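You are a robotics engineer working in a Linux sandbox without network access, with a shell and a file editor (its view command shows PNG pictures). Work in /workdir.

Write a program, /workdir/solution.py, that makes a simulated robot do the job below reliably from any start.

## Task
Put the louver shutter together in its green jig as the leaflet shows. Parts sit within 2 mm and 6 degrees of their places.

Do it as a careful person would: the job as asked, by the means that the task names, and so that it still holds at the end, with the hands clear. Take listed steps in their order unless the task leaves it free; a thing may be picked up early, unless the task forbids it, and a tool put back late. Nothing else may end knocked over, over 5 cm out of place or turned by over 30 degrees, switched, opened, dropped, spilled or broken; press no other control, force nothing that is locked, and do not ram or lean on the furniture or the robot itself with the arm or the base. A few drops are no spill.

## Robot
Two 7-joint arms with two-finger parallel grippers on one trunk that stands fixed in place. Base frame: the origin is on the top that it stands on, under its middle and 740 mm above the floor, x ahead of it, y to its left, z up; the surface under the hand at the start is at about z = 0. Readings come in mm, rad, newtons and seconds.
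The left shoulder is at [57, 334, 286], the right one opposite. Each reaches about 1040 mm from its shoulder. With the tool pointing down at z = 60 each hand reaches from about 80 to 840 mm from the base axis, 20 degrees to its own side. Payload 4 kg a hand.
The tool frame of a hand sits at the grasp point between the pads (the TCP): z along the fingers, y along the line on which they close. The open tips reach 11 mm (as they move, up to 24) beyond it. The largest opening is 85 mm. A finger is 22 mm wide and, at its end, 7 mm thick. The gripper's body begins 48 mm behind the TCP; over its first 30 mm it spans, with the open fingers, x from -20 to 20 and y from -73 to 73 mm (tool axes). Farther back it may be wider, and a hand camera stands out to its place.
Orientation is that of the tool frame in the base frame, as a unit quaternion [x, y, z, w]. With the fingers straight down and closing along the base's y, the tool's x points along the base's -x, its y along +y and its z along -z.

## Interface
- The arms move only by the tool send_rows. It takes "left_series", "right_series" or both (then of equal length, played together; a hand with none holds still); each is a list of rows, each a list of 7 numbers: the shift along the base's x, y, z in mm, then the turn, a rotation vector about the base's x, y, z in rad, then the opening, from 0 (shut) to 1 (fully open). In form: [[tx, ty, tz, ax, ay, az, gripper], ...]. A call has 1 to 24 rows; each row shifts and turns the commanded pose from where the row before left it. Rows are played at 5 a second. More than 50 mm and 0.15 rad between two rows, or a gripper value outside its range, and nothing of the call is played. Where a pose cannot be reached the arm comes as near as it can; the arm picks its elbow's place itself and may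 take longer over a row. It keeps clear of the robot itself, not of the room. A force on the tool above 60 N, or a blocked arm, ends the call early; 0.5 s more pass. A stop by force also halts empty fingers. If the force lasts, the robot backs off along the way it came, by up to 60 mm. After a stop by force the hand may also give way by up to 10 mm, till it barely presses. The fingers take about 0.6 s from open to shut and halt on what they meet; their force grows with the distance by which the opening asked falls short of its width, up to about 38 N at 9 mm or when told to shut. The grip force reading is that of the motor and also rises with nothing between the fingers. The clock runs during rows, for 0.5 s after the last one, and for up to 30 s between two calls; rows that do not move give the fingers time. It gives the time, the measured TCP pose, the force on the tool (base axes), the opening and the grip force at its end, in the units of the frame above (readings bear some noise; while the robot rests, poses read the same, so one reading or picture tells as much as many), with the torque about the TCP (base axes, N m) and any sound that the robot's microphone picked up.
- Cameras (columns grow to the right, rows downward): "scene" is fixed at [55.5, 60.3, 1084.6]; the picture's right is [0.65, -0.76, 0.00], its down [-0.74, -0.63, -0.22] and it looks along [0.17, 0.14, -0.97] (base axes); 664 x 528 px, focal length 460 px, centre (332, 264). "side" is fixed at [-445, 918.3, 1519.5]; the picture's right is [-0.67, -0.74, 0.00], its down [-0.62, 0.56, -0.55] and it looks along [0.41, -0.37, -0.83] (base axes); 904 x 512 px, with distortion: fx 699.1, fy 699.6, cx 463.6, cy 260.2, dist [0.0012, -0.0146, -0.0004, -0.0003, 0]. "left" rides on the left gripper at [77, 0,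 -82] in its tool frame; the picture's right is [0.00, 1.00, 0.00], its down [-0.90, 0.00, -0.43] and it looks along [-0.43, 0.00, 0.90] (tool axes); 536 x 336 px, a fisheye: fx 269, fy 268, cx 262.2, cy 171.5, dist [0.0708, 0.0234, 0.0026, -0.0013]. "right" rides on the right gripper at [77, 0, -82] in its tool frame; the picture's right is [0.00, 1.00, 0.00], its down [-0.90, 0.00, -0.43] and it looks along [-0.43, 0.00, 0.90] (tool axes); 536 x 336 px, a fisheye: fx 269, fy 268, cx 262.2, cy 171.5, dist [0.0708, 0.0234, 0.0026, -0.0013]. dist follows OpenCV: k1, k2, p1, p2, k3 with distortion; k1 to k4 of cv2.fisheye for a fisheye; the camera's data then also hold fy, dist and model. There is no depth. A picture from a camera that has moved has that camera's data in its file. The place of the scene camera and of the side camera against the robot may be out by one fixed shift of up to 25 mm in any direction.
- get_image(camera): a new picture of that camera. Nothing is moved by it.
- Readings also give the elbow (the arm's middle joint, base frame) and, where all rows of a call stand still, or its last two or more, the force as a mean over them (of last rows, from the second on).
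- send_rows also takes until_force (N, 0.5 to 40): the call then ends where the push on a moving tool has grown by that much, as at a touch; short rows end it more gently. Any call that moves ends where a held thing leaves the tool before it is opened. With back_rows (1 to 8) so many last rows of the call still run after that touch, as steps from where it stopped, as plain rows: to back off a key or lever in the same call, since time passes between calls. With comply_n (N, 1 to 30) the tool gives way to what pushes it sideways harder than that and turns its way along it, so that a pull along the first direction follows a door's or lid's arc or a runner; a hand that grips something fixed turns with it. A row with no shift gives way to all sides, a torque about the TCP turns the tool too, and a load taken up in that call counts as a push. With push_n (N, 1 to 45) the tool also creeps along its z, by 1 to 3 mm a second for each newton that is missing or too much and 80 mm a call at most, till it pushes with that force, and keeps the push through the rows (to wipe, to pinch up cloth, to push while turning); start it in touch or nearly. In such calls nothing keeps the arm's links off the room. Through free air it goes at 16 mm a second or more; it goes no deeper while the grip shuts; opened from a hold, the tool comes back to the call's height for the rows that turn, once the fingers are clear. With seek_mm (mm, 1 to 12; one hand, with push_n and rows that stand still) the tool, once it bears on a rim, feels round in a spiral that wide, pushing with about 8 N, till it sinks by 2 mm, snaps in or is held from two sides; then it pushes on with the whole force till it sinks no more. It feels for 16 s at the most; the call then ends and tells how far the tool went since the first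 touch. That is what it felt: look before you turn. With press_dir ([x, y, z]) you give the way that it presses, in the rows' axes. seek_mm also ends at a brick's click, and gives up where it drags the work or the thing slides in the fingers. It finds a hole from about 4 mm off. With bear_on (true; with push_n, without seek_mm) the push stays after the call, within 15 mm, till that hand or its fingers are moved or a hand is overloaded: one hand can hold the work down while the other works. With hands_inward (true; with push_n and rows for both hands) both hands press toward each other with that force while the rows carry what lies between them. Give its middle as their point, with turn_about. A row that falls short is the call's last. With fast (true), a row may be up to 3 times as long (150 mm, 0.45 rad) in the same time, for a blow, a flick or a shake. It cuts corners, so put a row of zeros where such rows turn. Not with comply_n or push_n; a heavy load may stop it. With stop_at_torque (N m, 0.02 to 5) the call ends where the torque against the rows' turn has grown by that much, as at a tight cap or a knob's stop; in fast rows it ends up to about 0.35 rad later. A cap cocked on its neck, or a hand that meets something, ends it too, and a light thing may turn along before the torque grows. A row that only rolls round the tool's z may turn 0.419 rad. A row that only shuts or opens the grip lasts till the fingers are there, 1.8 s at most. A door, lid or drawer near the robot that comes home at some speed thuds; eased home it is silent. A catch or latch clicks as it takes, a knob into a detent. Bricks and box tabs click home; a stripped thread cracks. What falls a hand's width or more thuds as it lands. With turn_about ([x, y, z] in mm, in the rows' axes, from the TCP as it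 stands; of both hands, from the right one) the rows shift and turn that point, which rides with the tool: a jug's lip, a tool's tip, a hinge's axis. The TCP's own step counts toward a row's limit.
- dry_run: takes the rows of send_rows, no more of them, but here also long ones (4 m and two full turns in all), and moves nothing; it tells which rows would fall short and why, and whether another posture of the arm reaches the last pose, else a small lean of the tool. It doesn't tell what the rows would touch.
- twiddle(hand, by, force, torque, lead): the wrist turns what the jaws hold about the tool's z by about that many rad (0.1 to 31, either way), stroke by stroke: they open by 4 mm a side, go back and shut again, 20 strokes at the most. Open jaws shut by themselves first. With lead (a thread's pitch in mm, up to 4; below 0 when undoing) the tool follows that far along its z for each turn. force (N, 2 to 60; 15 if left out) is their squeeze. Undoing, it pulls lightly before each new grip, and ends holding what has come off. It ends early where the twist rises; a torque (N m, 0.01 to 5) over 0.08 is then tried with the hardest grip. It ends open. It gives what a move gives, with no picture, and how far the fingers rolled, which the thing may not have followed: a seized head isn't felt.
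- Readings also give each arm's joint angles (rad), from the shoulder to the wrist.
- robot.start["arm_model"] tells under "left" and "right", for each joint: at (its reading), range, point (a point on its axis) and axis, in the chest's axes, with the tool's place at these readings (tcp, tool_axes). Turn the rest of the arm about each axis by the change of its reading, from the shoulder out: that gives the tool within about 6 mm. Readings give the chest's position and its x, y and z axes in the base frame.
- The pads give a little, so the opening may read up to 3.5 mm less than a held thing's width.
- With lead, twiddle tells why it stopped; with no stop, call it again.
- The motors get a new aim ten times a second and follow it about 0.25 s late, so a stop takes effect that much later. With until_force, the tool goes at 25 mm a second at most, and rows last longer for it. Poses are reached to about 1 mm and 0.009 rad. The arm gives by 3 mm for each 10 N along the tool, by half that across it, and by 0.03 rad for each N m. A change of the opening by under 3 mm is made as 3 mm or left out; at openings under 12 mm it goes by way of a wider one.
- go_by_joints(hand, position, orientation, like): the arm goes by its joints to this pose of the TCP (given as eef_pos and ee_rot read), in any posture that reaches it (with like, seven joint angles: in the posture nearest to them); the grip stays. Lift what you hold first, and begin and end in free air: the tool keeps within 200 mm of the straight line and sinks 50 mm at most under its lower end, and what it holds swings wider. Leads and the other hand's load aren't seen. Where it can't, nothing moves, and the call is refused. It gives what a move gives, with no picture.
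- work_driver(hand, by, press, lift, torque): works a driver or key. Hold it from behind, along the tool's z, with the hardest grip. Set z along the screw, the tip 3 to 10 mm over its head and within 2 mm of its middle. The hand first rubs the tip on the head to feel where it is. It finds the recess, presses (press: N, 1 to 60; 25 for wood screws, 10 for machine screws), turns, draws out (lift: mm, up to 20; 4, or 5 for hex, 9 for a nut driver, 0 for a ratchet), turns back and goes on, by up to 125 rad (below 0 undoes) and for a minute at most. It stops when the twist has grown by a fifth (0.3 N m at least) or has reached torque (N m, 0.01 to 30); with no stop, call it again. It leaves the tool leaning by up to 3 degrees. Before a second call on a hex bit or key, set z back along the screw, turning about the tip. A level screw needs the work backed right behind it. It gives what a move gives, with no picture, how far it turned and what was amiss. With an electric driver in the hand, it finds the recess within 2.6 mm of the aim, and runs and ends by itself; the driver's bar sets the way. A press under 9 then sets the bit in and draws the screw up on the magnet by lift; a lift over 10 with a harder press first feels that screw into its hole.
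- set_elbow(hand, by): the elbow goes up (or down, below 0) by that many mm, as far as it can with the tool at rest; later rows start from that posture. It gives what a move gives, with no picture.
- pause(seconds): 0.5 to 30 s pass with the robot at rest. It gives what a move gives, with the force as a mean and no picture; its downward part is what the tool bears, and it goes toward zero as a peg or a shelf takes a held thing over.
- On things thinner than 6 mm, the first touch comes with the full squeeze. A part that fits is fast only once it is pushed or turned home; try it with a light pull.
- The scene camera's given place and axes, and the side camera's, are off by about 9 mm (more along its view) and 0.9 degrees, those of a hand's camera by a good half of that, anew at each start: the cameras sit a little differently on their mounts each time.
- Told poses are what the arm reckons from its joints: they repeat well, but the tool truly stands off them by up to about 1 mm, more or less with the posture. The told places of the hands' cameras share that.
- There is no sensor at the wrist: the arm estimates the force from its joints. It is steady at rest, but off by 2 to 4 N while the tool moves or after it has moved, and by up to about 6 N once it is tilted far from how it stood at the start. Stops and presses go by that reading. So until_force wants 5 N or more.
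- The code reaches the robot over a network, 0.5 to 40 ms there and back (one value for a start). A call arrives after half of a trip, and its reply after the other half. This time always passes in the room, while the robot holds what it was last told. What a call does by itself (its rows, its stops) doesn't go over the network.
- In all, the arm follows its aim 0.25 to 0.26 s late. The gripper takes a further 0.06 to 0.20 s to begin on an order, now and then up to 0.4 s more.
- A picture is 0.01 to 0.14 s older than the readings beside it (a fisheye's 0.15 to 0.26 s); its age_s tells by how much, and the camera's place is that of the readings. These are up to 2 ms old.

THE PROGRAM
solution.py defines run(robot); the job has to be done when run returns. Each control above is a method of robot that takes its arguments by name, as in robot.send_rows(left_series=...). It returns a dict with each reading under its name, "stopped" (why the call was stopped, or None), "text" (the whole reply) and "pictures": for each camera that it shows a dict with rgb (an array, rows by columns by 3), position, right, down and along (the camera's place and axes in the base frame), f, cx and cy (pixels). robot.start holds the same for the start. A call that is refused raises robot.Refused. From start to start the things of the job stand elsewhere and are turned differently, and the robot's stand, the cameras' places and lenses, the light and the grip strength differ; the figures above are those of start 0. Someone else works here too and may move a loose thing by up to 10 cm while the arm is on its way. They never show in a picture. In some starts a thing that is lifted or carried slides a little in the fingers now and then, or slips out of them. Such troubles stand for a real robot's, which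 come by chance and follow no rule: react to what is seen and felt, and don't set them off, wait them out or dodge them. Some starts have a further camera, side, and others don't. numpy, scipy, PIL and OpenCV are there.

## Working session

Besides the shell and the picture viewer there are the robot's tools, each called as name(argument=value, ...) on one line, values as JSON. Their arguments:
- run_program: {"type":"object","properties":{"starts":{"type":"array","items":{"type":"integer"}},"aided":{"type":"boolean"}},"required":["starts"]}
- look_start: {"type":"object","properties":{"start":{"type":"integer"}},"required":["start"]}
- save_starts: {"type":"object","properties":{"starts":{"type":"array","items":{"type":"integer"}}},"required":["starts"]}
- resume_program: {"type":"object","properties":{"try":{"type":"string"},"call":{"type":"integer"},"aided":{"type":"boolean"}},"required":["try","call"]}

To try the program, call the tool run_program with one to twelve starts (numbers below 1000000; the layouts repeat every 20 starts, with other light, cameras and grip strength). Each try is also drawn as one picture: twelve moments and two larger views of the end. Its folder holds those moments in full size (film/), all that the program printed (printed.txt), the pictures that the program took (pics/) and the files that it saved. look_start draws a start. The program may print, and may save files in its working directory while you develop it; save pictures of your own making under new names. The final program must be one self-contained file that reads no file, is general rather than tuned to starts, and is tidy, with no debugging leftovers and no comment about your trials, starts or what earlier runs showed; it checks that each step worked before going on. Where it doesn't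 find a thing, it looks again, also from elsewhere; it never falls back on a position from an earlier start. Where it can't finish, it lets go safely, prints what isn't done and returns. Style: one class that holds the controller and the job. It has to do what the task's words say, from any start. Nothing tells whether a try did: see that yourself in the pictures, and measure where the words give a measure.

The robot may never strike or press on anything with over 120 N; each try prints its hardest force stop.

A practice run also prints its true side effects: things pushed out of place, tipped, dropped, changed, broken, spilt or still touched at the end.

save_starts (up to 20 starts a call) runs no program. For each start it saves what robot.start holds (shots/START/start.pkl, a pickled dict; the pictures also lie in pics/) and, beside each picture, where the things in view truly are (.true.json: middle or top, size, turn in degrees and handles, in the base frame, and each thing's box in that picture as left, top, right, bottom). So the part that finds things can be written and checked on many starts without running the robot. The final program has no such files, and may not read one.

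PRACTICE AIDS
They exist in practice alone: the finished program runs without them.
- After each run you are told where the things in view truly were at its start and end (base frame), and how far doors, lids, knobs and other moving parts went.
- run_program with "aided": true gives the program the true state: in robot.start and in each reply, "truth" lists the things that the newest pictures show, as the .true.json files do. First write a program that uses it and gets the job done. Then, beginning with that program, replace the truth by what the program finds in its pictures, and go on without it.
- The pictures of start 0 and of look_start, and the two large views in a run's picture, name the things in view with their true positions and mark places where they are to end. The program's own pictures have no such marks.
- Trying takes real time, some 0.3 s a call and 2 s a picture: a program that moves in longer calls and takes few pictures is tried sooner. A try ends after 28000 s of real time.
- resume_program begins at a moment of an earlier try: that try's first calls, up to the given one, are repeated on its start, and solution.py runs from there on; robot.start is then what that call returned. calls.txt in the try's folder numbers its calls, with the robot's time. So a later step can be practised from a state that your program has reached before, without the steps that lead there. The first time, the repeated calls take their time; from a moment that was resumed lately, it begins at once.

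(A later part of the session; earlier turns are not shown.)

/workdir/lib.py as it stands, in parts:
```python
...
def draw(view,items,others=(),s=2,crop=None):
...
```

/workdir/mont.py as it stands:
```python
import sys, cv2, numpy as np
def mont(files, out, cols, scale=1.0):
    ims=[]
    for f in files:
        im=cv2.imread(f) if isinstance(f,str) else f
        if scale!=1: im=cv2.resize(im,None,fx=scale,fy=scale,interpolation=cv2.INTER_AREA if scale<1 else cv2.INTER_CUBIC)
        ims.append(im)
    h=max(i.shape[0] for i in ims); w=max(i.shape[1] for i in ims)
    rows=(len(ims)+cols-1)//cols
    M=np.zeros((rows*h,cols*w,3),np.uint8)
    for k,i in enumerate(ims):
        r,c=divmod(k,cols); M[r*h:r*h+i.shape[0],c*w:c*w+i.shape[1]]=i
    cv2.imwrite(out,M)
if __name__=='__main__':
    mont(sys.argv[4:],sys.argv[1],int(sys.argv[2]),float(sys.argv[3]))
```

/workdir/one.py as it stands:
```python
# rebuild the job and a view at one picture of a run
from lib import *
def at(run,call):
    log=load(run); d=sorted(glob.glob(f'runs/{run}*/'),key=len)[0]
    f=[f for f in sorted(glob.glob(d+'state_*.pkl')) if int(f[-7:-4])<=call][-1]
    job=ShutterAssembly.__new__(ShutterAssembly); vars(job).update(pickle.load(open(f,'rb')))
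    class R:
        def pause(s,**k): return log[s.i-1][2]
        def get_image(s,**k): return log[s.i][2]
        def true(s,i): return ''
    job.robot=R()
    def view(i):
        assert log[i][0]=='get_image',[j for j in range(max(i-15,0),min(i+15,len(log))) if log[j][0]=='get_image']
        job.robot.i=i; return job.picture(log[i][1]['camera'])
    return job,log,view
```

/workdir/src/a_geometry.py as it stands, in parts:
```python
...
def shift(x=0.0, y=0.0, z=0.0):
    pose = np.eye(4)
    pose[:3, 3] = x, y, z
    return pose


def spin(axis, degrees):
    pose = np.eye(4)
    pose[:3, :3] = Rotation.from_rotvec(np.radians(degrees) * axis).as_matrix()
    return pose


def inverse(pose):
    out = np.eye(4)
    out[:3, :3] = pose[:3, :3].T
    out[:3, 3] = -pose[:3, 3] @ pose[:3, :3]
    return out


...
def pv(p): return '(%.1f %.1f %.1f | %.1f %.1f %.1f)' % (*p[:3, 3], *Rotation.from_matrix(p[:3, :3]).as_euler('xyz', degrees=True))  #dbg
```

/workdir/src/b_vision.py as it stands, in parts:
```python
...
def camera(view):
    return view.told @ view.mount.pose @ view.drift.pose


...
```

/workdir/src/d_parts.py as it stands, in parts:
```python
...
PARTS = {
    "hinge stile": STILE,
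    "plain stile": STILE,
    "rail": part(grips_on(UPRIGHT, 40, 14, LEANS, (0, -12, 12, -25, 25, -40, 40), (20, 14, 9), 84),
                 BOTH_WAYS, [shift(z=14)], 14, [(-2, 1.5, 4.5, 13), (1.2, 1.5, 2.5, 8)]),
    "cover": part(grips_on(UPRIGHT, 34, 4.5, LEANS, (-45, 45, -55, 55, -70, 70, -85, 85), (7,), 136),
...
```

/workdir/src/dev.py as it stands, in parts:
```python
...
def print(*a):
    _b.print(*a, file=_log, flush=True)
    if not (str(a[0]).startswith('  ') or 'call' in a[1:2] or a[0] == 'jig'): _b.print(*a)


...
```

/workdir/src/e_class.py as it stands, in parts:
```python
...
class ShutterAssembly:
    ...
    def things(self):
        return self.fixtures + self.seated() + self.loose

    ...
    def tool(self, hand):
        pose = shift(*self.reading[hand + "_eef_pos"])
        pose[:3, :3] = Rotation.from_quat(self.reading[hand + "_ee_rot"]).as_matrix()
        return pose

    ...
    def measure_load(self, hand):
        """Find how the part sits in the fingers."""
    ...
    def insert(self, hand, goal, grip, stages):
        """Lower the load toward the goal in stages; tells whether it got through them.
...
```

View /workdir/runs/022_start1/film.png

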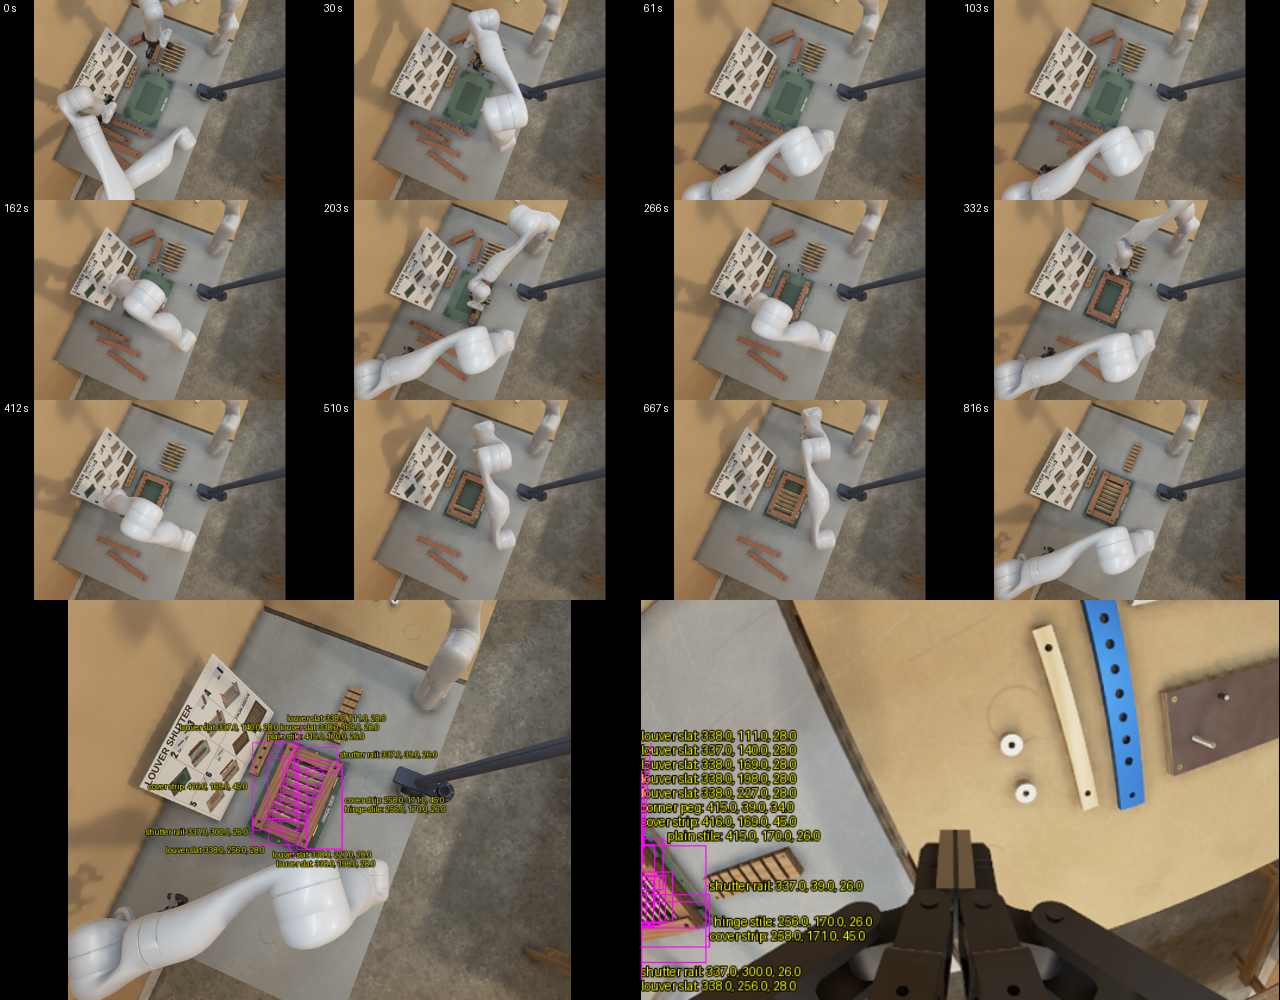

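```bash
cd /workdir && grep -v elbow runs/022_start8/log.txt | grep -A75 "^slat 1 call" | cut -c1-200; echo ...; grep -v elbow runs/022_start8/log.txt | grep -A70 -m1 "^cover 1 call" | cut -c1-200
```

```text
slat 1 call 281 right direct cost 0.6 0.1 0.1 grip (5.9 0.0 26.3 | 180.0 14.0 -0.0) 15.6 15.6 9 cpu 0.0
  look 0.84 (301.2 -326.2 22.1 | 0.0 0.0 0.1) moved [ 0.1  0.3 -0. ] true-est [ 0.8  0.2 -0.1] tilt 90
  gripped 5.9 33.8 [-0.1, 1.0, 1.7] (-0.6 0.1 0.1 | -0.2 -0.0 -0.0)
  in hand 0.65 (0.8 0.7 3.5 | 0.5 1.6 -0.3) 5.9 true-est [-0.  -0.9 -3.7] tilt 49
  insert (-3.3 -0.3 49.3 | 0.1 6.2 -0.2) -> (-3.0 0.0 29.8 | 0.4 6.1 0.2) [1.4, 1.1, 3.3]
  insert (1.5 -0.0 29.4 | -0.0 2.6 0.2) -> (1.7 0.1 24.0 | 0.1 2.8 0.1) [1.3, 3.1, 5.7]
  insert (-0.5 -0.0 24.5 | 0.1 -0.1 0.0) -> (-0.4 -0.1 11.2 | 0.1 -0.0 0.0) [2.2, 4.3, 7.2]
  in hand 0.67 (2.2 -0.3 0.7 | 0.3 -2.0 0.3) 5.9 true-est [-2.2 -0.  -4.6] tilt 50
  confirm 0.83 (-0.2 -0.4 -0.5 | -1.0 -0.1 -0.1) true-est [ 0.8 -0.2  0.9] tilt 50
slat 2 call 314 right direct cost 0.2 0.1 0.0 grip (5.9 0.0 26.3 | 180.0 14.0 -0.0) 15.6 15.6 9 cpu 0.0
  look 0.85 (301.3 -354.4 22.1 | 0.0 0.0 0.0) moved [ 0.2  0.  -0. ] true-est [ 0.7  0.4 -0.1] tilt 90
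  gripped 5.9 33.7 [0.6, 0.0, -0.2] (0.5 -0.1 0.3 | -0.0 -0.2 -0.2)
  in hand 0.69 (-0.7 0.3 0.5 | 0.7 0.6 -0.6) 5.9 true-est [ 1.4  0.1 -0.3] tilt 50
  insert (-3.1 -0.7 48.0 | -0.2 5.9 0.2) -> (-2.6 -1.2 29.1 | -0.2 5.9 0.5) [2.2, 0.4, -0.8]
  insert (1.0 -0.3 28.9 | 0.0 2.9 -0.1) -> (0.7 -0.1 21.7 | 0.0 2.9 -0.3) [1.4, -0.3, -0.1]
  insert (0.5 -0.1 21.3 | 0.1 -0.2 -0.1) -> (0.3 0.2 9.8 | 0.1 -0.2 -0.0) [0.9, -0.7, 0.0]
  in hand 0.67 (0.0 0.1 3.9 | -0.0 2.6 0.2) 5.9 true-est [ 1.8 -0.1 -4.6] tilt 50
  in hand 0.69 (1.8 0.4 2.8 | -0.2 -3.1 -0.2) 5.9 true-est [-0.6 -0.8 -6.2] tilt 50
  insert (3.3 -0.1 53.8 | -0.3 -5.9 -0.0) -> (3.1 -0.0 29.9 | -0.0 -6.1 -0.2) [0.1, -0.1, 4.5]
  insert (-0.2 0.0 29.8 | 0.2 -3.2 -0.0) -> (0.0 -0.2 24.5 | 0.1 -2.6 0.0) [6.8, 2.3, 6.3]
  in hand 0.68 (1.4 0.5 2.8 | -0.2 -0.2 -0.0) 5.9 true-est [-1.6 -1.1 -9.5] tilt 49
  insert (-2.9 0.2 55.3 | 0.2 6.1 0.2) -> (-2.0 0.8 31.0 | 0.3 6.5 0.1) [3.5, -1.6, 5.6]
  in hand 0.74 (-0.3 -0.0 0.1 | -0.4 3.1 0.1) 5.9 true-est [-1.7 -0.9 -9.8] tilt 49
  insert (3.4 -0.8 55.0 | 0.2 -6.0 -0.1) -> (4.0 1.0 30.8 | 0.5 -6.4 -0.1) [-0.1, -0.3, 8.3]
   [372] stopped in row 6 (right hand): the force on the tool changed by as much as was asked; the 
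  insert (-0.1 0.3 30.6 | -0.0 -3.3 -0.1) -> (0.0 0.5 29.1 | -0.0 -2.8 -0.1) [2.7, 1.9, -0.8]
slat 2: it does not go in
MISHAP at call 374 right (337.8 -70.5 84.1 | -139.7 5.9 5.7) {'slat'}
   [380] stopped in row 10 (right hand): the force on the tool changed by as much as was asked; the
slat 2 call 392 right direct cost 0.1 0.0 0.0 grip (5.9 -0.0 26.3 | 180.0 14.0 0.0) 15.6 15.6 9 cpu 0.0
  look 0.86 (378.5 134.0 13.0 | 0.0 0.0 0.8) moved [-1.5 -1.  -0. ] true-est [0.6 1.  0. ] tilt 90
  gripped 5.9 33.1 [2.2, 0.4, 0.2] (-0.7 -0.2 -0.3 | -0.1 -0.1 0.2)
  in hand 0.69 (0.5 -0.1 -0.3 | 0.8 0.4 -0.6) 5.9 true-est [ 1.3 -0.1  0.2] tilt 49
  insert (-3.0 -0.1 47.2 | 0.1 6.0 -0.2) -> (-3.1 -0.3 27.6 | 0.1 6.0 -0.2) [2.8, 0.5, -0.1]
  insert (1.0 -0.9 27.6 | -0.0 3.2 -0.0) -> (0.8 -0.5 21.9 | 0.1 3.2 -0.1) [2.4, 1.7, 1.0]
  insert (-0.2 -0.1 22.2 | 0.1 0.2 0.1) -> (-0.2 0.2 8.8 | 0.1 0.3 0.1) [2.0, -0.7, -0.6]
  in hand 0.61 (-0.3 0.2 3.3 | -0.0 2.3 0.2) 5.9 true-est [ 1.4 -0.2 -3.3] tilt 50
  in hand 0.69 (1.5 0.5 1.9 | -0.4 -1.5 -0.1) 5.9 true-est [-0.4 -0.5 -4.9] tilt 50
  insert (3.1 -0.2 50.8 | -0.1 -6.0 0.3) -> (2.9 0.0 28.2 | -0.1 -5.8 0.1) [2.1, 1.5, 1.6]
  insert (-0.8 0.2 28.3 | 0.3 -3.1 -0.0) -> (-0.6 0.3 23.5 | 0.4 -2.7 0.1) [4.0, 3.2, 5.9]
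  insert (-0.4 -0.2 23.1 | -0.0 -0.1 -0.0) -> (0.2 0.1 10.8 | -0.1 0.4 -0.2) [4.4, 3.6, 6.4]
  in hand 0.65 (1.2 0.0 4.6 | 0.2 0.9 0.1) 5.9 true-est [-1.7 -0.2 -9.9] tilt 50
  in hand 0.66 (0.1 0.5 -1.4 | -0.0 -0.9 -0.4) 5.9 true-est [-1.2 -0.6 -9.3] tilt 49
  insert (-3.6 -0.7 53.2 | 0.1 5.7 0.0) -> (-3.0 0.4 31.8 | 0.4 6.3 -0.1) [3.2, -3.0, 6.5]
  in hand 0.7 (0.0 0.0 1.0 | -0.3 1.6 0.3) 5.9 true-est [-0.8 -0.2 -9.4] tilt 49
  insert (2.7 -1.0 53.0 | 0.2 -6.0 0.1) -> (2.8 0.5 29.9 | 0.5 -6.2 0.1) [2.7, 0.9, 4.7]
   [457] stopped in row 6 (right hand): the force on the tool changed by as much as was asked; the 
  insert (-0.0 0.5 29.6 | 0.1 -3.5 0.0) -> (0.5 0.7 26.0 | -0.1 -3.2 0.1) [2.9, 1.1, -0.1]
slat 2: it does not go in
MISHAP at call 459 right (337.5 -70.4 83.5 | -140.2 5.8 4.9) {'slat'}
   [465] stopped in row 9 (right hand): the force on the tool changed by as much as was asked; the 
slat 2 call 477 right direct cost 0.1 0.0 0.1 grip (5.9 -0.0 26.3 | 180.0 14.0 0.0) 15.6 15.6 9 cpu 0.0
  look 0.88 (377.4 133.5 13.0 | 0.0 0.0 0.6) moved [-2.6 -1.5  0. ] true-est [ 0.6  0.5 -0. ] tilt 90
  gripped 5.9 33.4 [1.9, 0.7, 0.1] (-0.4 0.3 -0.1 | -0.2 -0.1 0.0)
  in hand 0.73 (0.6 -0.3 -0.5 | -0.0 -0.9 -0.3) 5.9 true-est [-0.2  0.4 -1.8] tilt 50
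  insert (-2.6 -0.6 45.6 | 0.3 6.2 0.1) -> (-3.0 -0.0 28.4 | 0.3 6.2 0.1) [2.6, 0.7, -0.9]
  insert (1.0 0.1 28.1 | -0.0 3.1 -0.1) -> (1.3 0.4 21.9 | -0.1 3.1 -0.2) [1.5, 0.7, 0.3]
  insert (-0.2 0.0 21.2 | 0.1 -0.3 0.1) -> (0.1 0.4 9.8 | 0.1 -0.3 0.1) [2.3, 0.0, -1.7]
  in hand 0.65 (-0.0 0.1 2.3 | -0.0 2.8 -0.1) 5.9 true-est [ 0.5  0.2 -3.7] tilt 50
  in hand 0.75 (0.6 -0.2 -2.3 | -0.1 -2.7 0.1) 5.9 true-est [-0.1 -0.3 -1.7] tilt 50
  insert (3.5 -1.1 45.8 | 0.0 -5.9 -0.2) -> (3.3 -0.1 28.2 | 0.2 -5.9 -0.3) [1.6, 1.7, -1.8]
  insert (-0.9 -0.4 28.6 | -0.0 -2.9 0.0) -> (-0.6 -0.2 23.5 | 0.2 -3.0 0.1) [4.3, -0.8, -0.4]
  insert (-0.4 -0.3 23.1 | -0.3 0.0 0.1) -> (0.2 -0.1 9.5 | -0.2 0.1 0.2) [1.3, 1.0, -1.2]
  in hand 0.62 (1.3 0.0 1.6 | 0.2 -0.4 0.4) 5.9 true-est [-1.   0.2 -3.2] tilt 50
  confirm 0.82 (0.2 -0.9 -0.3 | -1.0 -0.1 -0.1) true-est [0.4 1.2 0.1] tilt 50
slat 3 call 527 right direct cost 0.2 0.1 0.0 grip (5.9 0.0 26.3 | 180.0 14.0 -0.0) 15.6 15.6 9 cpu 0.0
  look 0.88 (301.1 -382.3 22.1 | 0.0 0.0 0.0) moved [-0.   0.2  0. ] true-est [ 0.9  0.3 -0.1] tilt 90
  gripped 5.9 33.2 [0.9, 0.6, 0.3] (0.3 -0.7 -0.2 | 0.0 -0.2 0.1)
  in hand 0.78 (-0.1 -0.1 0.5 | -0.4 0.5 -0.3) 5.9 true-est [ 1.5  0.4 -0.5] tilt 51
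  insert (-2.5 -0.4 47.4 | 0.0 5.8 0.0) -> (-1.9 -0.1 28.4 | 0.2 5.7 0.2) [2.8, 0.8, -0.1]
  insert (1.4 -0.0 28.5 | 0.1 2.9 -0.2) -> (1.2 0.3 23.1 | 0.1 2.8 -0.3) [2.3, 2.5, 2.0]
  insert (0.6 0.4 23.6 | 0.1 -0.1 0.0) -> (0.3 1.0 9.1 | 0.1 -0.1 0.0) [2.8, 0.0, -1.2]
  in hand 0.56 (0.4 -0.3 0.8 | 0.3 -0.1 0.4) 5.9 true-est [ 1.   0.2 -1.5] tilt 49
  confirm 0.82 (0.1 -1.1 -0.5 | -1.0 -0.1 -0.1) true-est [1.5 1.3 0.3] tilt 50
slat 4 call 560 right direct cost 0.2 0.1 0.0 grip (5.9 0.0 26.3 | 180.0 14.0 -0.0) 15.6 15.6 9 cpu 0.0
  look 0.83 (301.5 -410.0 22.1 | 0.0 0.0 -0.0) moved [ 0.4  0.5 -0. ] true-est [ 0.5  0.  -0.1] tilt 90
...
cover 1 call 704 right direct cost 1.1 0.4 0.1 grip (-59.8 -0.0 22.5 | -180.0 12.0 -180.0) 44 44 0 cpu 0.0
  look 0.93 (375.6 289.8 4.5 | -0.0 -0.0 -0.0) moved [0. 0. 0.] true-est [1.4 0.2 0.5] tilt 0
cover 1: the fingers met something beside the cover
MISHAP at call 711 right (315.5 292.1 31.8 | 179.7 12.1 -179.9) {'cover'}
  found cover (320.2 311.5 4.5 | -0.0 0.0 2.1) 0.78 True
cover 1 call 723 right direct cost 1.1 0.4 0.1 grip (-59.8 0.0 22.5 | 180.0 12.0 180.0) 44 44 0 cpu 0.0
  look 0.93 (319.4 311.8 4.5 | -0.0 0.0 2.1) moved [-0.8  0.3  0. ] true-est [1.6 0.2 0.5] tilt 0
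  gripped 33.9 34.3 [0.8, 1.6, 0.0] (0.4 0.0 0.1 | 0.1 0.1 0.0)
  in hand 0.82 (0.8 -0.4 0.9 | 0.0 -0.1 -0.1) 33.9 true-est [ 0.6  0.6 -0.4] tilt 0
   [738] stopped in row 17 (right hand): the force on the tool changed by as much as was asked; the
  insert (-0.3 -0.5 20.7 | 0.1 0.1 -0.2) -> (-0.6 -1.3 9.3 | 0.1 0.7 -0.3) [0.9, 1.2, -0.6]
  in hand 0.82 (0.0 0.1 -1.6 | 0.0 1.8 0.0) 33.9 true-est [ 0.8  0.5 -0.6] tilt 2
   [744] stopped in row 15 (right hand): the force on the tool changed by as much as was asked; the
  insert (-0.1 0.4 18.0 | 0.0 0.2 0.0) -> (-1.0 0.9 9.3 | 0.1 0.6 0.0) [0.4, 0.9, 0.7]
  in hand 0.8 (0.7 0.0 -1.3 | -0.0 1.6 -0.0) 33.9 true-est [-0.3  0.1 -0.4] tilt 2
   [752] stopped in row 14 (right hand): the force on the tool changed by as much as was asked; the
  insert (-0.2 0.4 19.1 | 0.2 0.0 -0.1) -> (-0.4 0.8 9.7 | 0.1 0.4 -0.1) [1.0, -0.7, 1.2]
  in hand 0.83 (0.0 -0.2 -1.8 | -0.1 1.8 0.0) 33.9 true-est [ 0.1  0.9 -1. ] tilt 2
   [761] stopped in row 14 (right hand): the force on the tool changed by as much as was asked; the
  insert (0.4 -0.8 17.9 | 0.0 0.1 -0.1) -> (-0.0 -0.1 8.5 | 0.2 0.1 -0.1) [-0.4, -1.7, 0.0]
cover 1: it does not go in
MISHAP at call 763 right (414.5 -18.7 87.1 | 179.8 16.9 89.9) {'cover'}
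cover 1 call 782 right direct cost 0.5 0.1 0.1 grip (-55.0 -0.0 20.7 | 180.0 0.0 180.0) 44 44 0 cpu 0.0
  look 0.93 (333.7 134.4 4.5 | 0.0 0.0 -179.7) moved [-1.3 -0.6  0. ] true-est [-0.3 -0.6  0.5] tilt 0
  gripped 33.9 34.5 [1.2, -0.6, -0.7] (0.8 0.2 0.2 | 0.1 0.0 -0.1)
   [790] stopped in row 5 (right hand): the held thing left the tool; the commanded pose is now the
cover 1: the cover did not come up: stopped in row 5 (right hand): the held thing left the tool; the commanded pose is now the measured one
MISHAP at call 790 right (389.4 134.5 82.3 | -179.7 -0.1 0.2) {'cover'}
  found cover (337.1 131.2 4.5 | -0.0 -0.0 173.1) 0.91 True
cover 1 call 804 right direct cost 0.6 0.2 0.1 grip (55.0 -0.0 20.7 | 180.0 0.0 -0.0) 44 44 0 cpu 0.0
  look 0.93 (336.6 131.5 4.5 | -0.0 -0.0 173.2) moved [-0.5  0.3  0. ] true-est [-1.3 -0.7  0.5] tilt 0
  gripped 33.9 34.8 [1.0, -0.1, 0.0] (0.2 0.0 -0.7 | -0.1 -0.2 -0.3)
   [811] stopped in row 4 (right hand): the held thing left the tool; the commanded pose is now the
cover 1: the cover did not come up: stopped in row 4 (right hand): the held thing left the tool; the commanded pose is now the measured one
MISHAP at call 811 right (282.0 137.6 69.0 | -179.7 0.2 173.5) {'cover'}
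  found cover (336.2 131.3 4.5 | -0.0 0.0 173.5) 0.81 True
cover 1 call 826 right direct cost 0.6 0.2 0.1 grip (55.0 0.0 20.7 | 180.0 0.0 -0.0) 44 44 0 cpu 0.0
  look 0.94 (335.9 131.7 4.5 | -0.0 0.0 173.5) moved [-0.3  0.4  0. ] true-est [-1.1 -0.4  0.5] tilt 0
  gripped 33.9 34.2 [1.2, -1.4, 0.5] (-0.1 -0.6 0.0 | 0.1 0.1 0.0)
  in hand 0.85 (-1.0 0.1 0.3 | -0.1 -0.1 0.1) 33.9 true-est [-0.4 -0.3 -0.3] tilt 1
  insert (0.2 -0.1 19.7 | -0.0 -0.1 -0.0) -> (-0.4 0.4 0.2 | -0.1 0.1 -0.0) [0.2, 1.2, 2.5]
  in hand 0.84 (-0.4 -0.0 0.1 | -0.0 -0.0 -0.0) 33.9 true-est [ 0.2 -0.6  0.2] tilt 0
  confirm 0.9 (1.6 0.6 1.2 | -0.1 0.0 0.0) true-est [-0.  -1.1 -0.7] tilt 0
cover 2 call 847 left direct cost 1.2 0.2 0.1 grip (-59.8 0.0 22.5 | -180.0 12.0 -180.0) 44 44 0 cpu 0.0
  look 0.9 (300.6 384.5 4.5 | 0.0 -0.0 172.2) moved [-0.2  0.3  0. ] true-est [-1.3 -0.7  0.5] tilt 0
  gripped 33.9 34.9 [-1.9, -2.4, 1.9] (0.7 0.2 0.6 | 0.2 0.1 -0.3)
  in hand 0.82 (-1.3 0.4 1.3 | -0.0 -0.2 -0.3) 33.9 true-est [ 1.2 -0.4 -0.3] tilt 1
  insert (0.2 0.5 21.9 | -0.1 0.3 -0.2) -> (1.0 0.8 0.5 | 0.1 0.2 -0.2) [-2.0, -1.2, 3.2]
  in hand 0.77 (-0.1 0.4 0.2 | -0.0 -0.0 0.1) 33.9 true-est [ 1.4 -0.8 -0. ] tilt 0
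  confirm 0.85 (0.7 0.0 0.8 | -0.0 0.3 0.1) true-est [ 1.  -0.6 -0.3] tilt 0
The shutter is together.
calls 872 real 751 cpu 85 robot t 1284.4
```

```bash
cd /workdir && cat > /tmp/s8.py <<'EOF'
import sys; sys.path.insert(0,'/workdir')
from one import *
job,log,view=at('022_start8',330)
idx=[i for i in range(314,376) if log[i][0]=='get_image']; print(idx)
ims=[]
for i in idx[1:5]:
    v=view(i); im=cv2.resize(v.rgb[...,::-1].astype(np.uint8),None,fx=1.5,fy=1.5,interpolation=cv2.INTER_CUBIC); ims.append(im)
    print(i,[ (t['centre'],t['tilt']) for t in log[i][2]['truth'] if 'slat' in t['name'] and t['centre'][2]>25])
cv2.imwrite('/tmp/a.png',np.vstack([np.hstack(ims[:2]),np.hstack(ims[2:])]))
print([t for t in log[idx[1]][2]['truth'] if 'slat' in t['name']][0])
EOF
python3 /tmp/s8.py
```

```text
[314, 317, 323, 336, 340, 354, 363]
317 [([337.0, 6.0, 28.0], 50)]
323 [([337.0, 6.0, 28.0], 50), ([337.0, -53.0, 64.0], 50)]
336 [([337.0, 7.0, 28.0], 50), ([338.0, -28.0, 35.0], 50)]
340 [([337.0, 6.0, 28.0], 50), ([338.0, -53.0, 64.0], 50)]
{'name': 'louver slat', 'centre': [337.0, 6.0, 28.0], 'size': [26.0, 137.0, 6.0], 'yaw': -90.0, 'tilt': 50, 'foot_top_z': [16.0, 40.0]}
```

View /tmp/a.png

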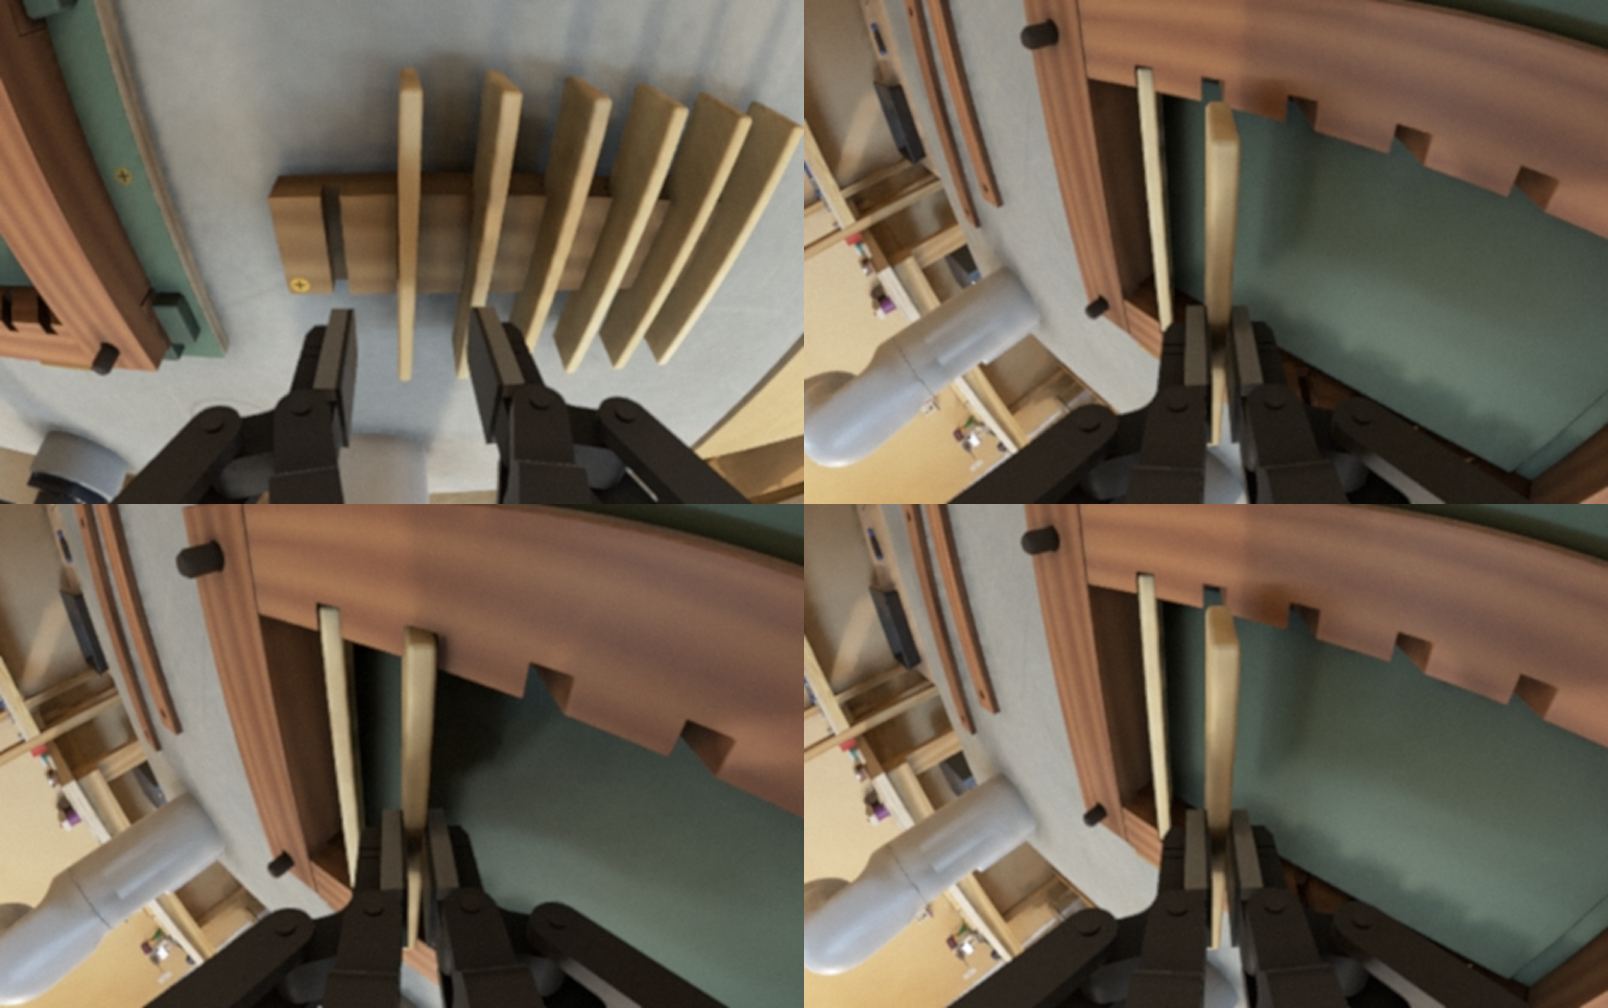

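```bash
cd /workdir && cat > /tmp/s8.py <<'EOF'
import sys; sys.path.insert(0,'/workdir')
from one import *
job,log,view=at('022_start8',330)
job.active='right'
item=[i for i in job.loose if i.kind=='slat'][0]; job.loose.remove(item)
grip=[g for g in PARTS['slat'].grips][0]
print([pv(g.tool) for g in PARTS['slat'].grips[:4]])
G=shift(5.9,0,26.3)@spin(Y,14)@spin(X,180)
ims=[]
for i in (323,336):
    v=view(i); item.pose=job.tool('right')@inverse(G)
    print(pv(inverse(item.pose)@camera(v)))
    im=draw(v,[item],job.things(),s=4); ims.append(im[150:1344,850:1400])
    item.grip=inverse(G); item.width=5.6; job.held['right']=item; job.picture=lambda h:v; job.measure_load('right'); del job.picture
    im=draw(v,[item],job.things(),s=4); ims.append(im[150:1344,850:1400])
cv2.imwrite('/tmp/a.png',np.hstack(ims))
EOF
python3 /tmp/s8.py
```

```text
['(-3.8 0.0 25.8 | 180.0 9.0 180.0)', '(3.8 -0.0 25.8 | 180.0 9.0 -0.0)', '(-5.9 0.0 26.3 | 180.0 14.0 180.0)', '(5.9 -0.0 26.3 | 180.0 14.0 -0.0)']
(100.6 4.2 88.4 | 140.1 -0.4 -90.7)
  in hand 0.69 (-0.7 0.3 0.5 | 0.7 0.6 -0.6) 5.9 
(100.5 4.5 87.6 | 140.1 -0.5 -90.6)
  in hand 0.69 (-0.4 0.2 4.6 | 0.0 3.0 -0.3) 5.9 
```

View /tmp/a.png

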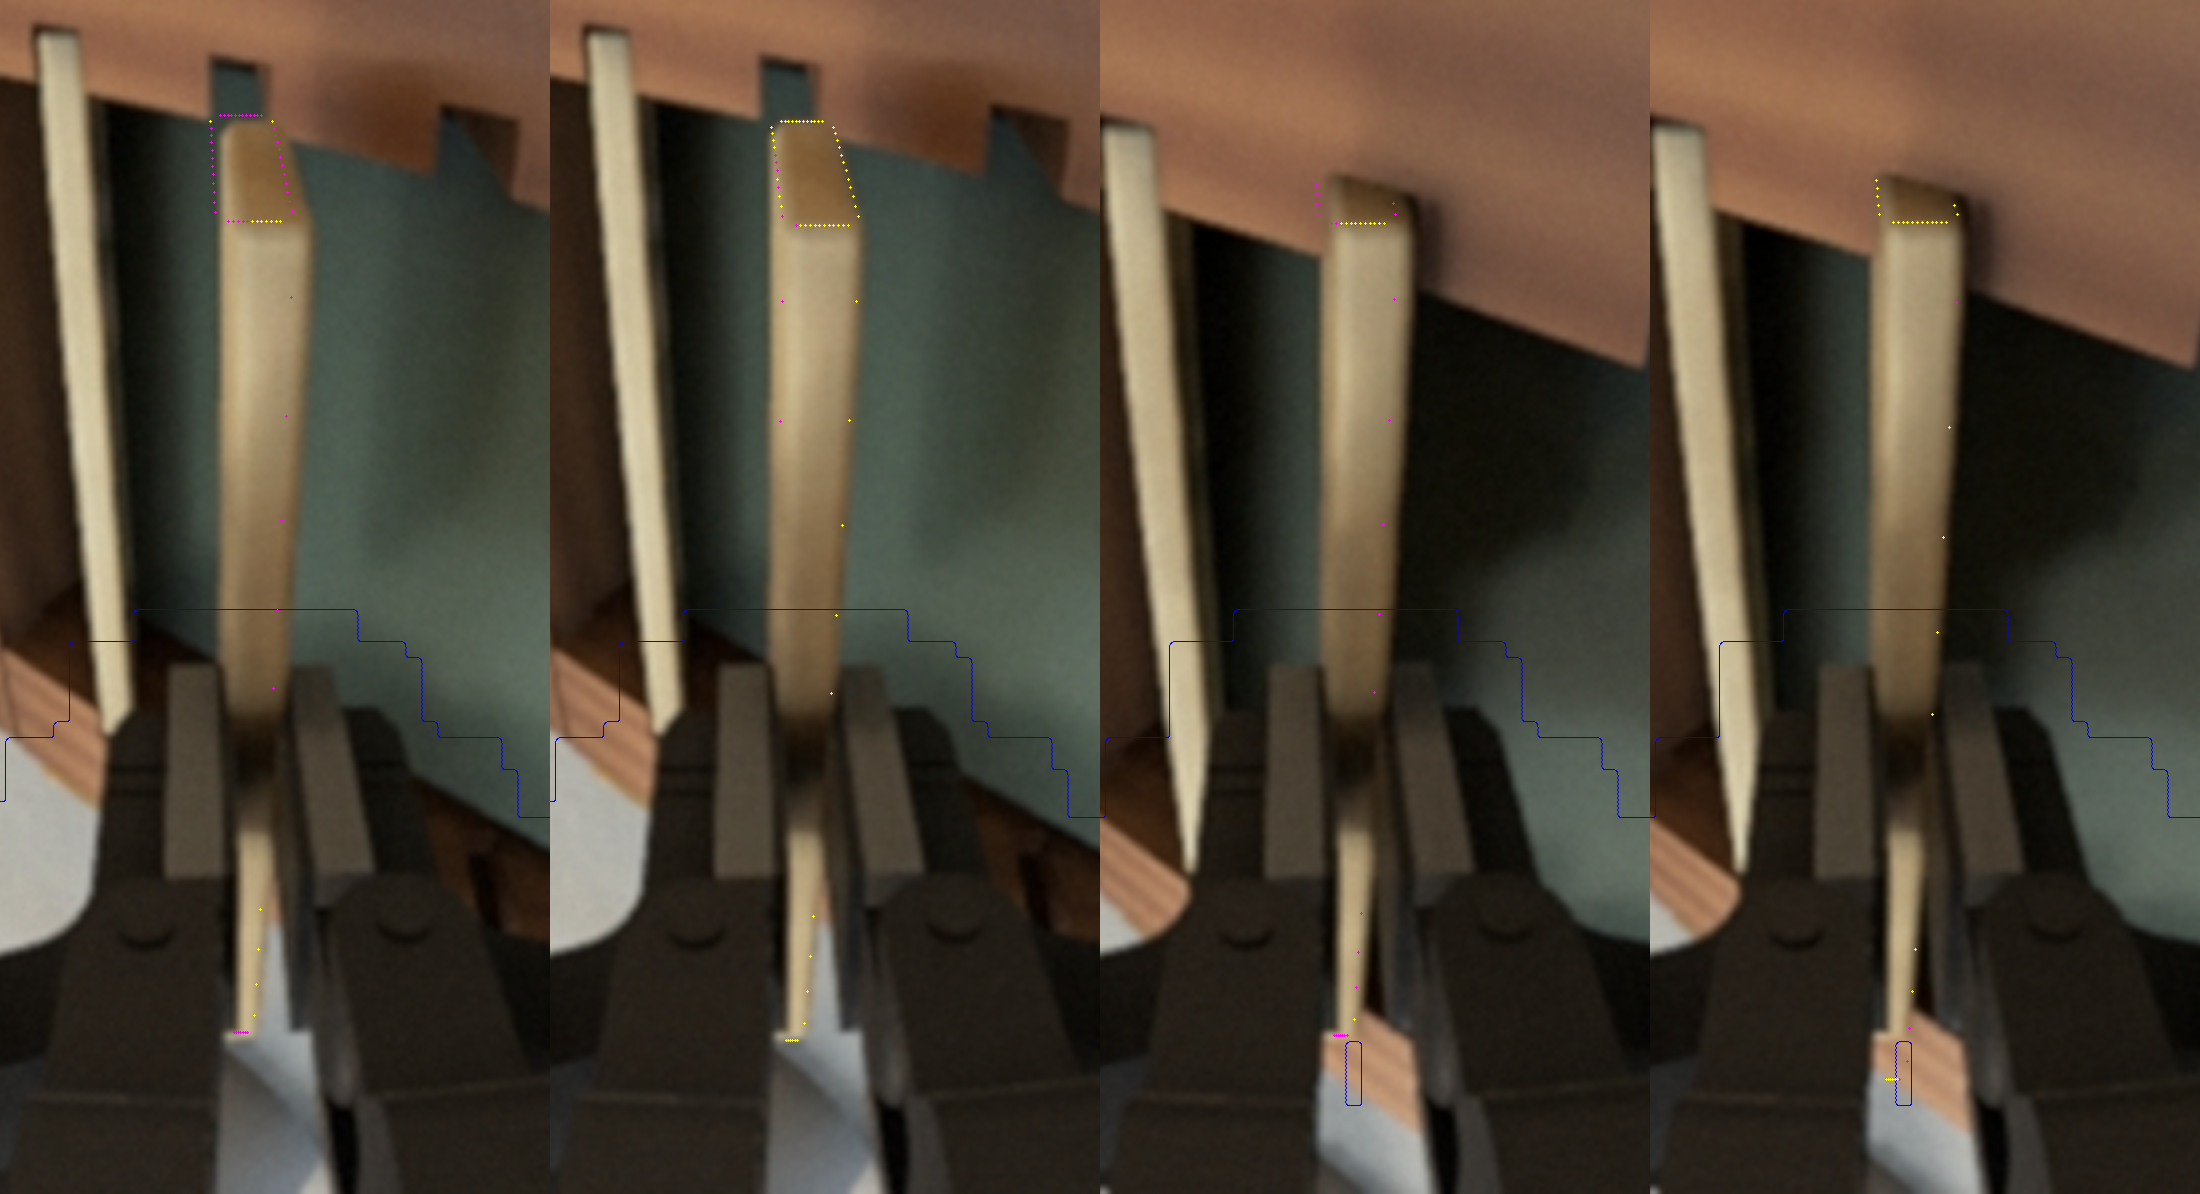

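```bash
cd /workdir && cat > /tmp/st.py <<'EOF'
import glob,re,collections
for d in sorted(glob.glob('runs/02[0-9]_start*')):
    try: L=open(d+'/log.txt').read().splitlines()
    except: continue
    s=''; 
    for l in L:
        m=re.match(r'(hinge stile|plain stile|rail|peg|slat|cover)( \d)? call',l)
        if m: k={'hinge stile':'H','plain stile':'S','rail':'R','peg':'p','slat':'s','cover':'C'}[m[1]]
        if l.startswith('  gripped'): s+=' '+k
        if 'left the tool' in l and l.startswith('   ['): s+='!'
        if 'not where it was' in l or 'met something' in l: s+=' (%s moved)'%k
        m=re.match(r'  in hand \S+ \((\S+) (\S+) (\S+) \| \S+ (\S+)',l)
        if m and s and s[-1] in 'HSRpsC':
            s+='~' if float(m[3])<-2.2 or abs(float(m[1]))>2.2 else '.'
    print(d[5:],s)
EOF
python3 /tmp/st.py; ls runs/022_start7/pics | head -30; python3 mont.py /tmp/a.png 3 1 $(ls runs/022_start7/pics/*right.png | sed -n '2,7p') $(ls runs/022_start7/pics/*left.png | sed -n '2,4p')
```

```text
021_start0  H H H H H H (H moved)
021_start1  H H. S. R. R. p. p. p. p. s. s. s. s. s. s. s.
021_start10  H. S. R. R. p. p. p. p. p. p.
021_start12  H (H moved)
021_start2  H. S~ R. R. p. p! p. (p moved) p. p.
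021_start4  H. S. R. R. p. p. p. p. p. p.
021_start5  H! H. S. R. R. p. p. p! p. p. p. p. p. (p moved) p. p
021_start6  H. S. R. R. p. p. p. p. p.
022_start1  H H. S. R. R. p. p. p. p. s. s. s. s. s. s. s. C. C.
022_start11  H. S. R. R. p! p. (p moved) p! p. p. p. s. s. s. s. s. s. s. C. C.
022_start3  (H moved) H~ S. R. R. p. p. p. p. s. s~ s. s. s~ s. s. s. s. (s moved)
022_start6  H! H!
022_start7  (H moved) H. S.
022_start8  H. S! S. R. R. (p moved) p. p. p. p. s. s. s. s. s. s. s. s. s~ (C moved) C. C! C! C. C.
000_left.json
000_left.png
000_right.json
000_right.png
000_scene.json
000_scene.png
000_side.json
000_side.png
010_left.json
010_left.png
014_left.json
014_left.png
018_left.json
018_left.png
021_left.json
021_left.png
025_left.json
025_left.png
030_right.json
030_right.png
034_right.json
034_right.png
037_right.json
037_right.png
041_right.json
041_right.png
044_right.json
044_right.png
049_right.json
049_right.png
```

View /tmp/a.png

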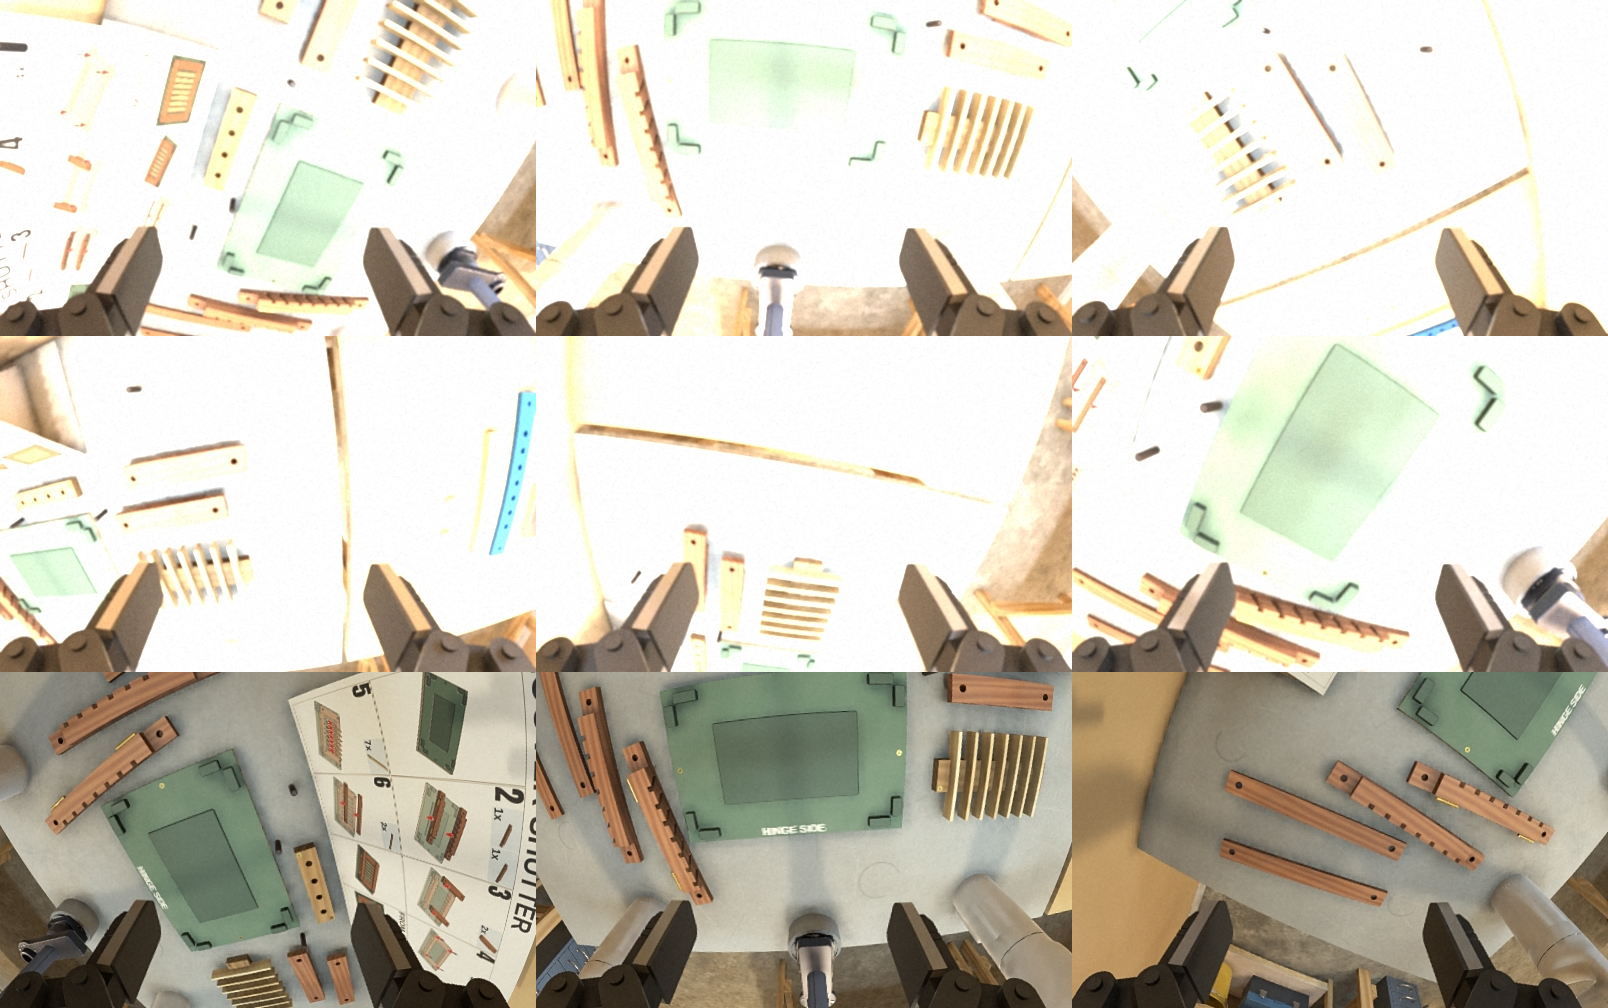

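```bash
cd /workdir && cat > /tmp/ex.py <<'EOF'
import glob,cv2,numpy as np,sys
rows=[]
for d in sorted(glob.glob('shots/*'),key=lambda p:int(p.split('/')[1])):
    r=[]
    for h in('left','right'):
        f=glob.glob(d+f'/pics/*{h}.png')[0]; im=cv2.imread(f)[:220]
        r+=[np.median(im),(im.min(2)>245).mean()*100,(im.max(2)>250).mean()*100]
    rows.append((int(d.split('/')[1]),*r))
print(len(rows))
for r in rows:
    if max(r[3],r[6])>8 or min(r[1],r[4])<60 or max(r[1],r[4])>190: print('%d  L med %d white %.0f%% clip %.0f%% | R med %d white %.0f%% clip %.0f%%'%r)
a=np.array(rows); print(np.percentile(np.r_[a[:,1],a[:,4]],[0,5,25,50,75,95,100]))
EOF
python3 /tmp/ex.py; du -sh shots
```

```text
40
7  L med 121 white 0% clip 0% | R med 254 white 70% clip 89%
19  L med 161 white 3% clip 10% | R med 150 white 0% clip 0%
[101.   112.95 122.75 132.5  143.   156.25 254.  ]
201M	shots
```

save_starts(starts=[40,41,42,43,44,45,46,47,48,49,50,51,52,53,54,55,56,57,58,59])

```text
shots/40: start.pkl, pics/000_scene.true.json, pics/000_right.true.json, pics/000_left.true.json, pics/000_side.true.json
shots/41: start.pkl, pics/000_scene.true.json, pics/000_right.true.json, pics/000_left.true.json, pics/000_side.true.json
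shots/42: start.pkl, pics/000_scene.true.json, pics/000_right.true.json, pics/000_left.true.json, pics/000_side.true.json
shots/43: start.pkl, pics/000_scene.true.json, pics/000_right.true.json, pics/000_left.true.json, pics/000_side.true.json
shots/44: start.pkl, pics/000_scene.true.json, pics/000_right.true.json, pics/000_left.true.json, pics/000_side.true.json
shots/45: start.pkl, pics/000_scene.true.json, pics/000_right.true.json, pics/000_left.true.json, pics/000_side.true.json
shots/46: start.pkl, pics/000_scene.true.json, pics/000_right.true.json, pics/000_left.true.json, pics/000_side.true.json
shots/47: start.pkl, pics/000_scene.true.json, pics/000_right.true.json, pics/000_left.true.json, pics/000_side.true.json
shots/48: start.pkl, pics/000_scene.true.json, pics/000_right.true.json, pics/000_left.true.json, pics/000_side.true.json
shots/49: start.pkl, pics/000_scene.true.json, pics/000_right.true.json, pics/000_left.true.json, pics/000_side.true.json
shots/50: start.pkl, pics/000_scene.true.json, pics/000_right.true.json, pics/000_left.true.json, pics/000_side.true.json
shots/51: start.pkl, pics/000_scene.true.json, pics/000_right.true.json, pics/000_left.true.json, pics/000_side.true.json
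shots/52: start.pkl, pics/000_scene.true.json, pics/000_right.true.json, pics/000_left.true.json, pics/000_side.true.json
shots/53: start.pkl, pics/000_scene.true.json, pics/000_right.true.json, pics/000_left.true.json, pics/000_side.true.json
shots/54: start.pkl, pics/000_scene.true.json, pics/000_right.true.json, pics/000_left.true.json, pics/000_side.true.json
shots/55: start.pkl, pics/000_scene.true.json, pics/000_right.true.json, pics/000_left.true.json, pics/000_side.true.json
shots/56: start.pkl, pics/000_scene.true.json, pics/000_right.true.json, pics/000_left.true.json, pics/000_side.true.json
shots/57: start.pkl, pics/000_scene.true.json, pics/000_right.true.json, pics/000_left.true.json, pics/000_side.true.json
shots/58: start.pkl, pics/000_scene.true.json, pics/000_right.true.json, pics/000_left.true.json, pics/000_side.true.json
shots/59: start.pkl, pics/000_scene.true.json, pics/000_right.true.json, pics/000_left.true.json, pics/000_side.true.json
```

```bash
cd /workdir && python3 /tmp/ex.py; python3 - <<'EOF'
import json,glob,cv2,numpy as np
print(open('/workdir/shots/7/pics/000_right.json').read()[:700])
for cam in('scene','side'):
    v=[(int(f.split('/')[3]),np.median(cv2.imread(f))) for f in glob.glob(f'/workdir/shots/*/pics/000_{cam}.png')]
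    print(cam,len(v),sorted(v,key=lambda p:p[1])[:3],sorted(v,key=lambda p:p[1])[-3:])
EOF
python3 mont.py /tmp/a.png 2 1 shots/7/pics/000_right.png shots/27/pics/000_right.png shots/7/pics/000_left.png shots/19/pics/000_left.png
```

```text
60
7  L med 121 white 0% clip 0% | R med 254 white 70% clip 89%
19  L med 161 white 3% clip 10% | R med 150 white 0% clip 0%
[101.   113.95 126.5  133.   143.   156.   254.  ]
{"position": [379.4, -293.5, 336.2], "right": [-0.001, 1.0, 0.0008], "down": [0.9028, 0.0005, 0.4301], "along": [0.4301, 0.0012, -0.9028], "f": 269.0, "cx": 262.2, "cy": 171.5, "fy": 268.0, "dist": [0.0708, 0.0234, 0.0026, -0.0013], "model": "fisheye", "age_s": 0.214}
scene 60 [(9, np.float64(109.0)), (26, np.float64(112.0)), (45, np.float64(113.0))] [(39, np.float64(147.0)), (34, np.float64(147.0)), (38, np.float64(151.0))]
side 60 [(28, np.float64(104.0)), (15, np.float64(105.0)), (44, np.float64(109.0))] [(13, np.float64(139.0)), (16, np.float64(142.0)), (49, np.float64(144.0))]
```

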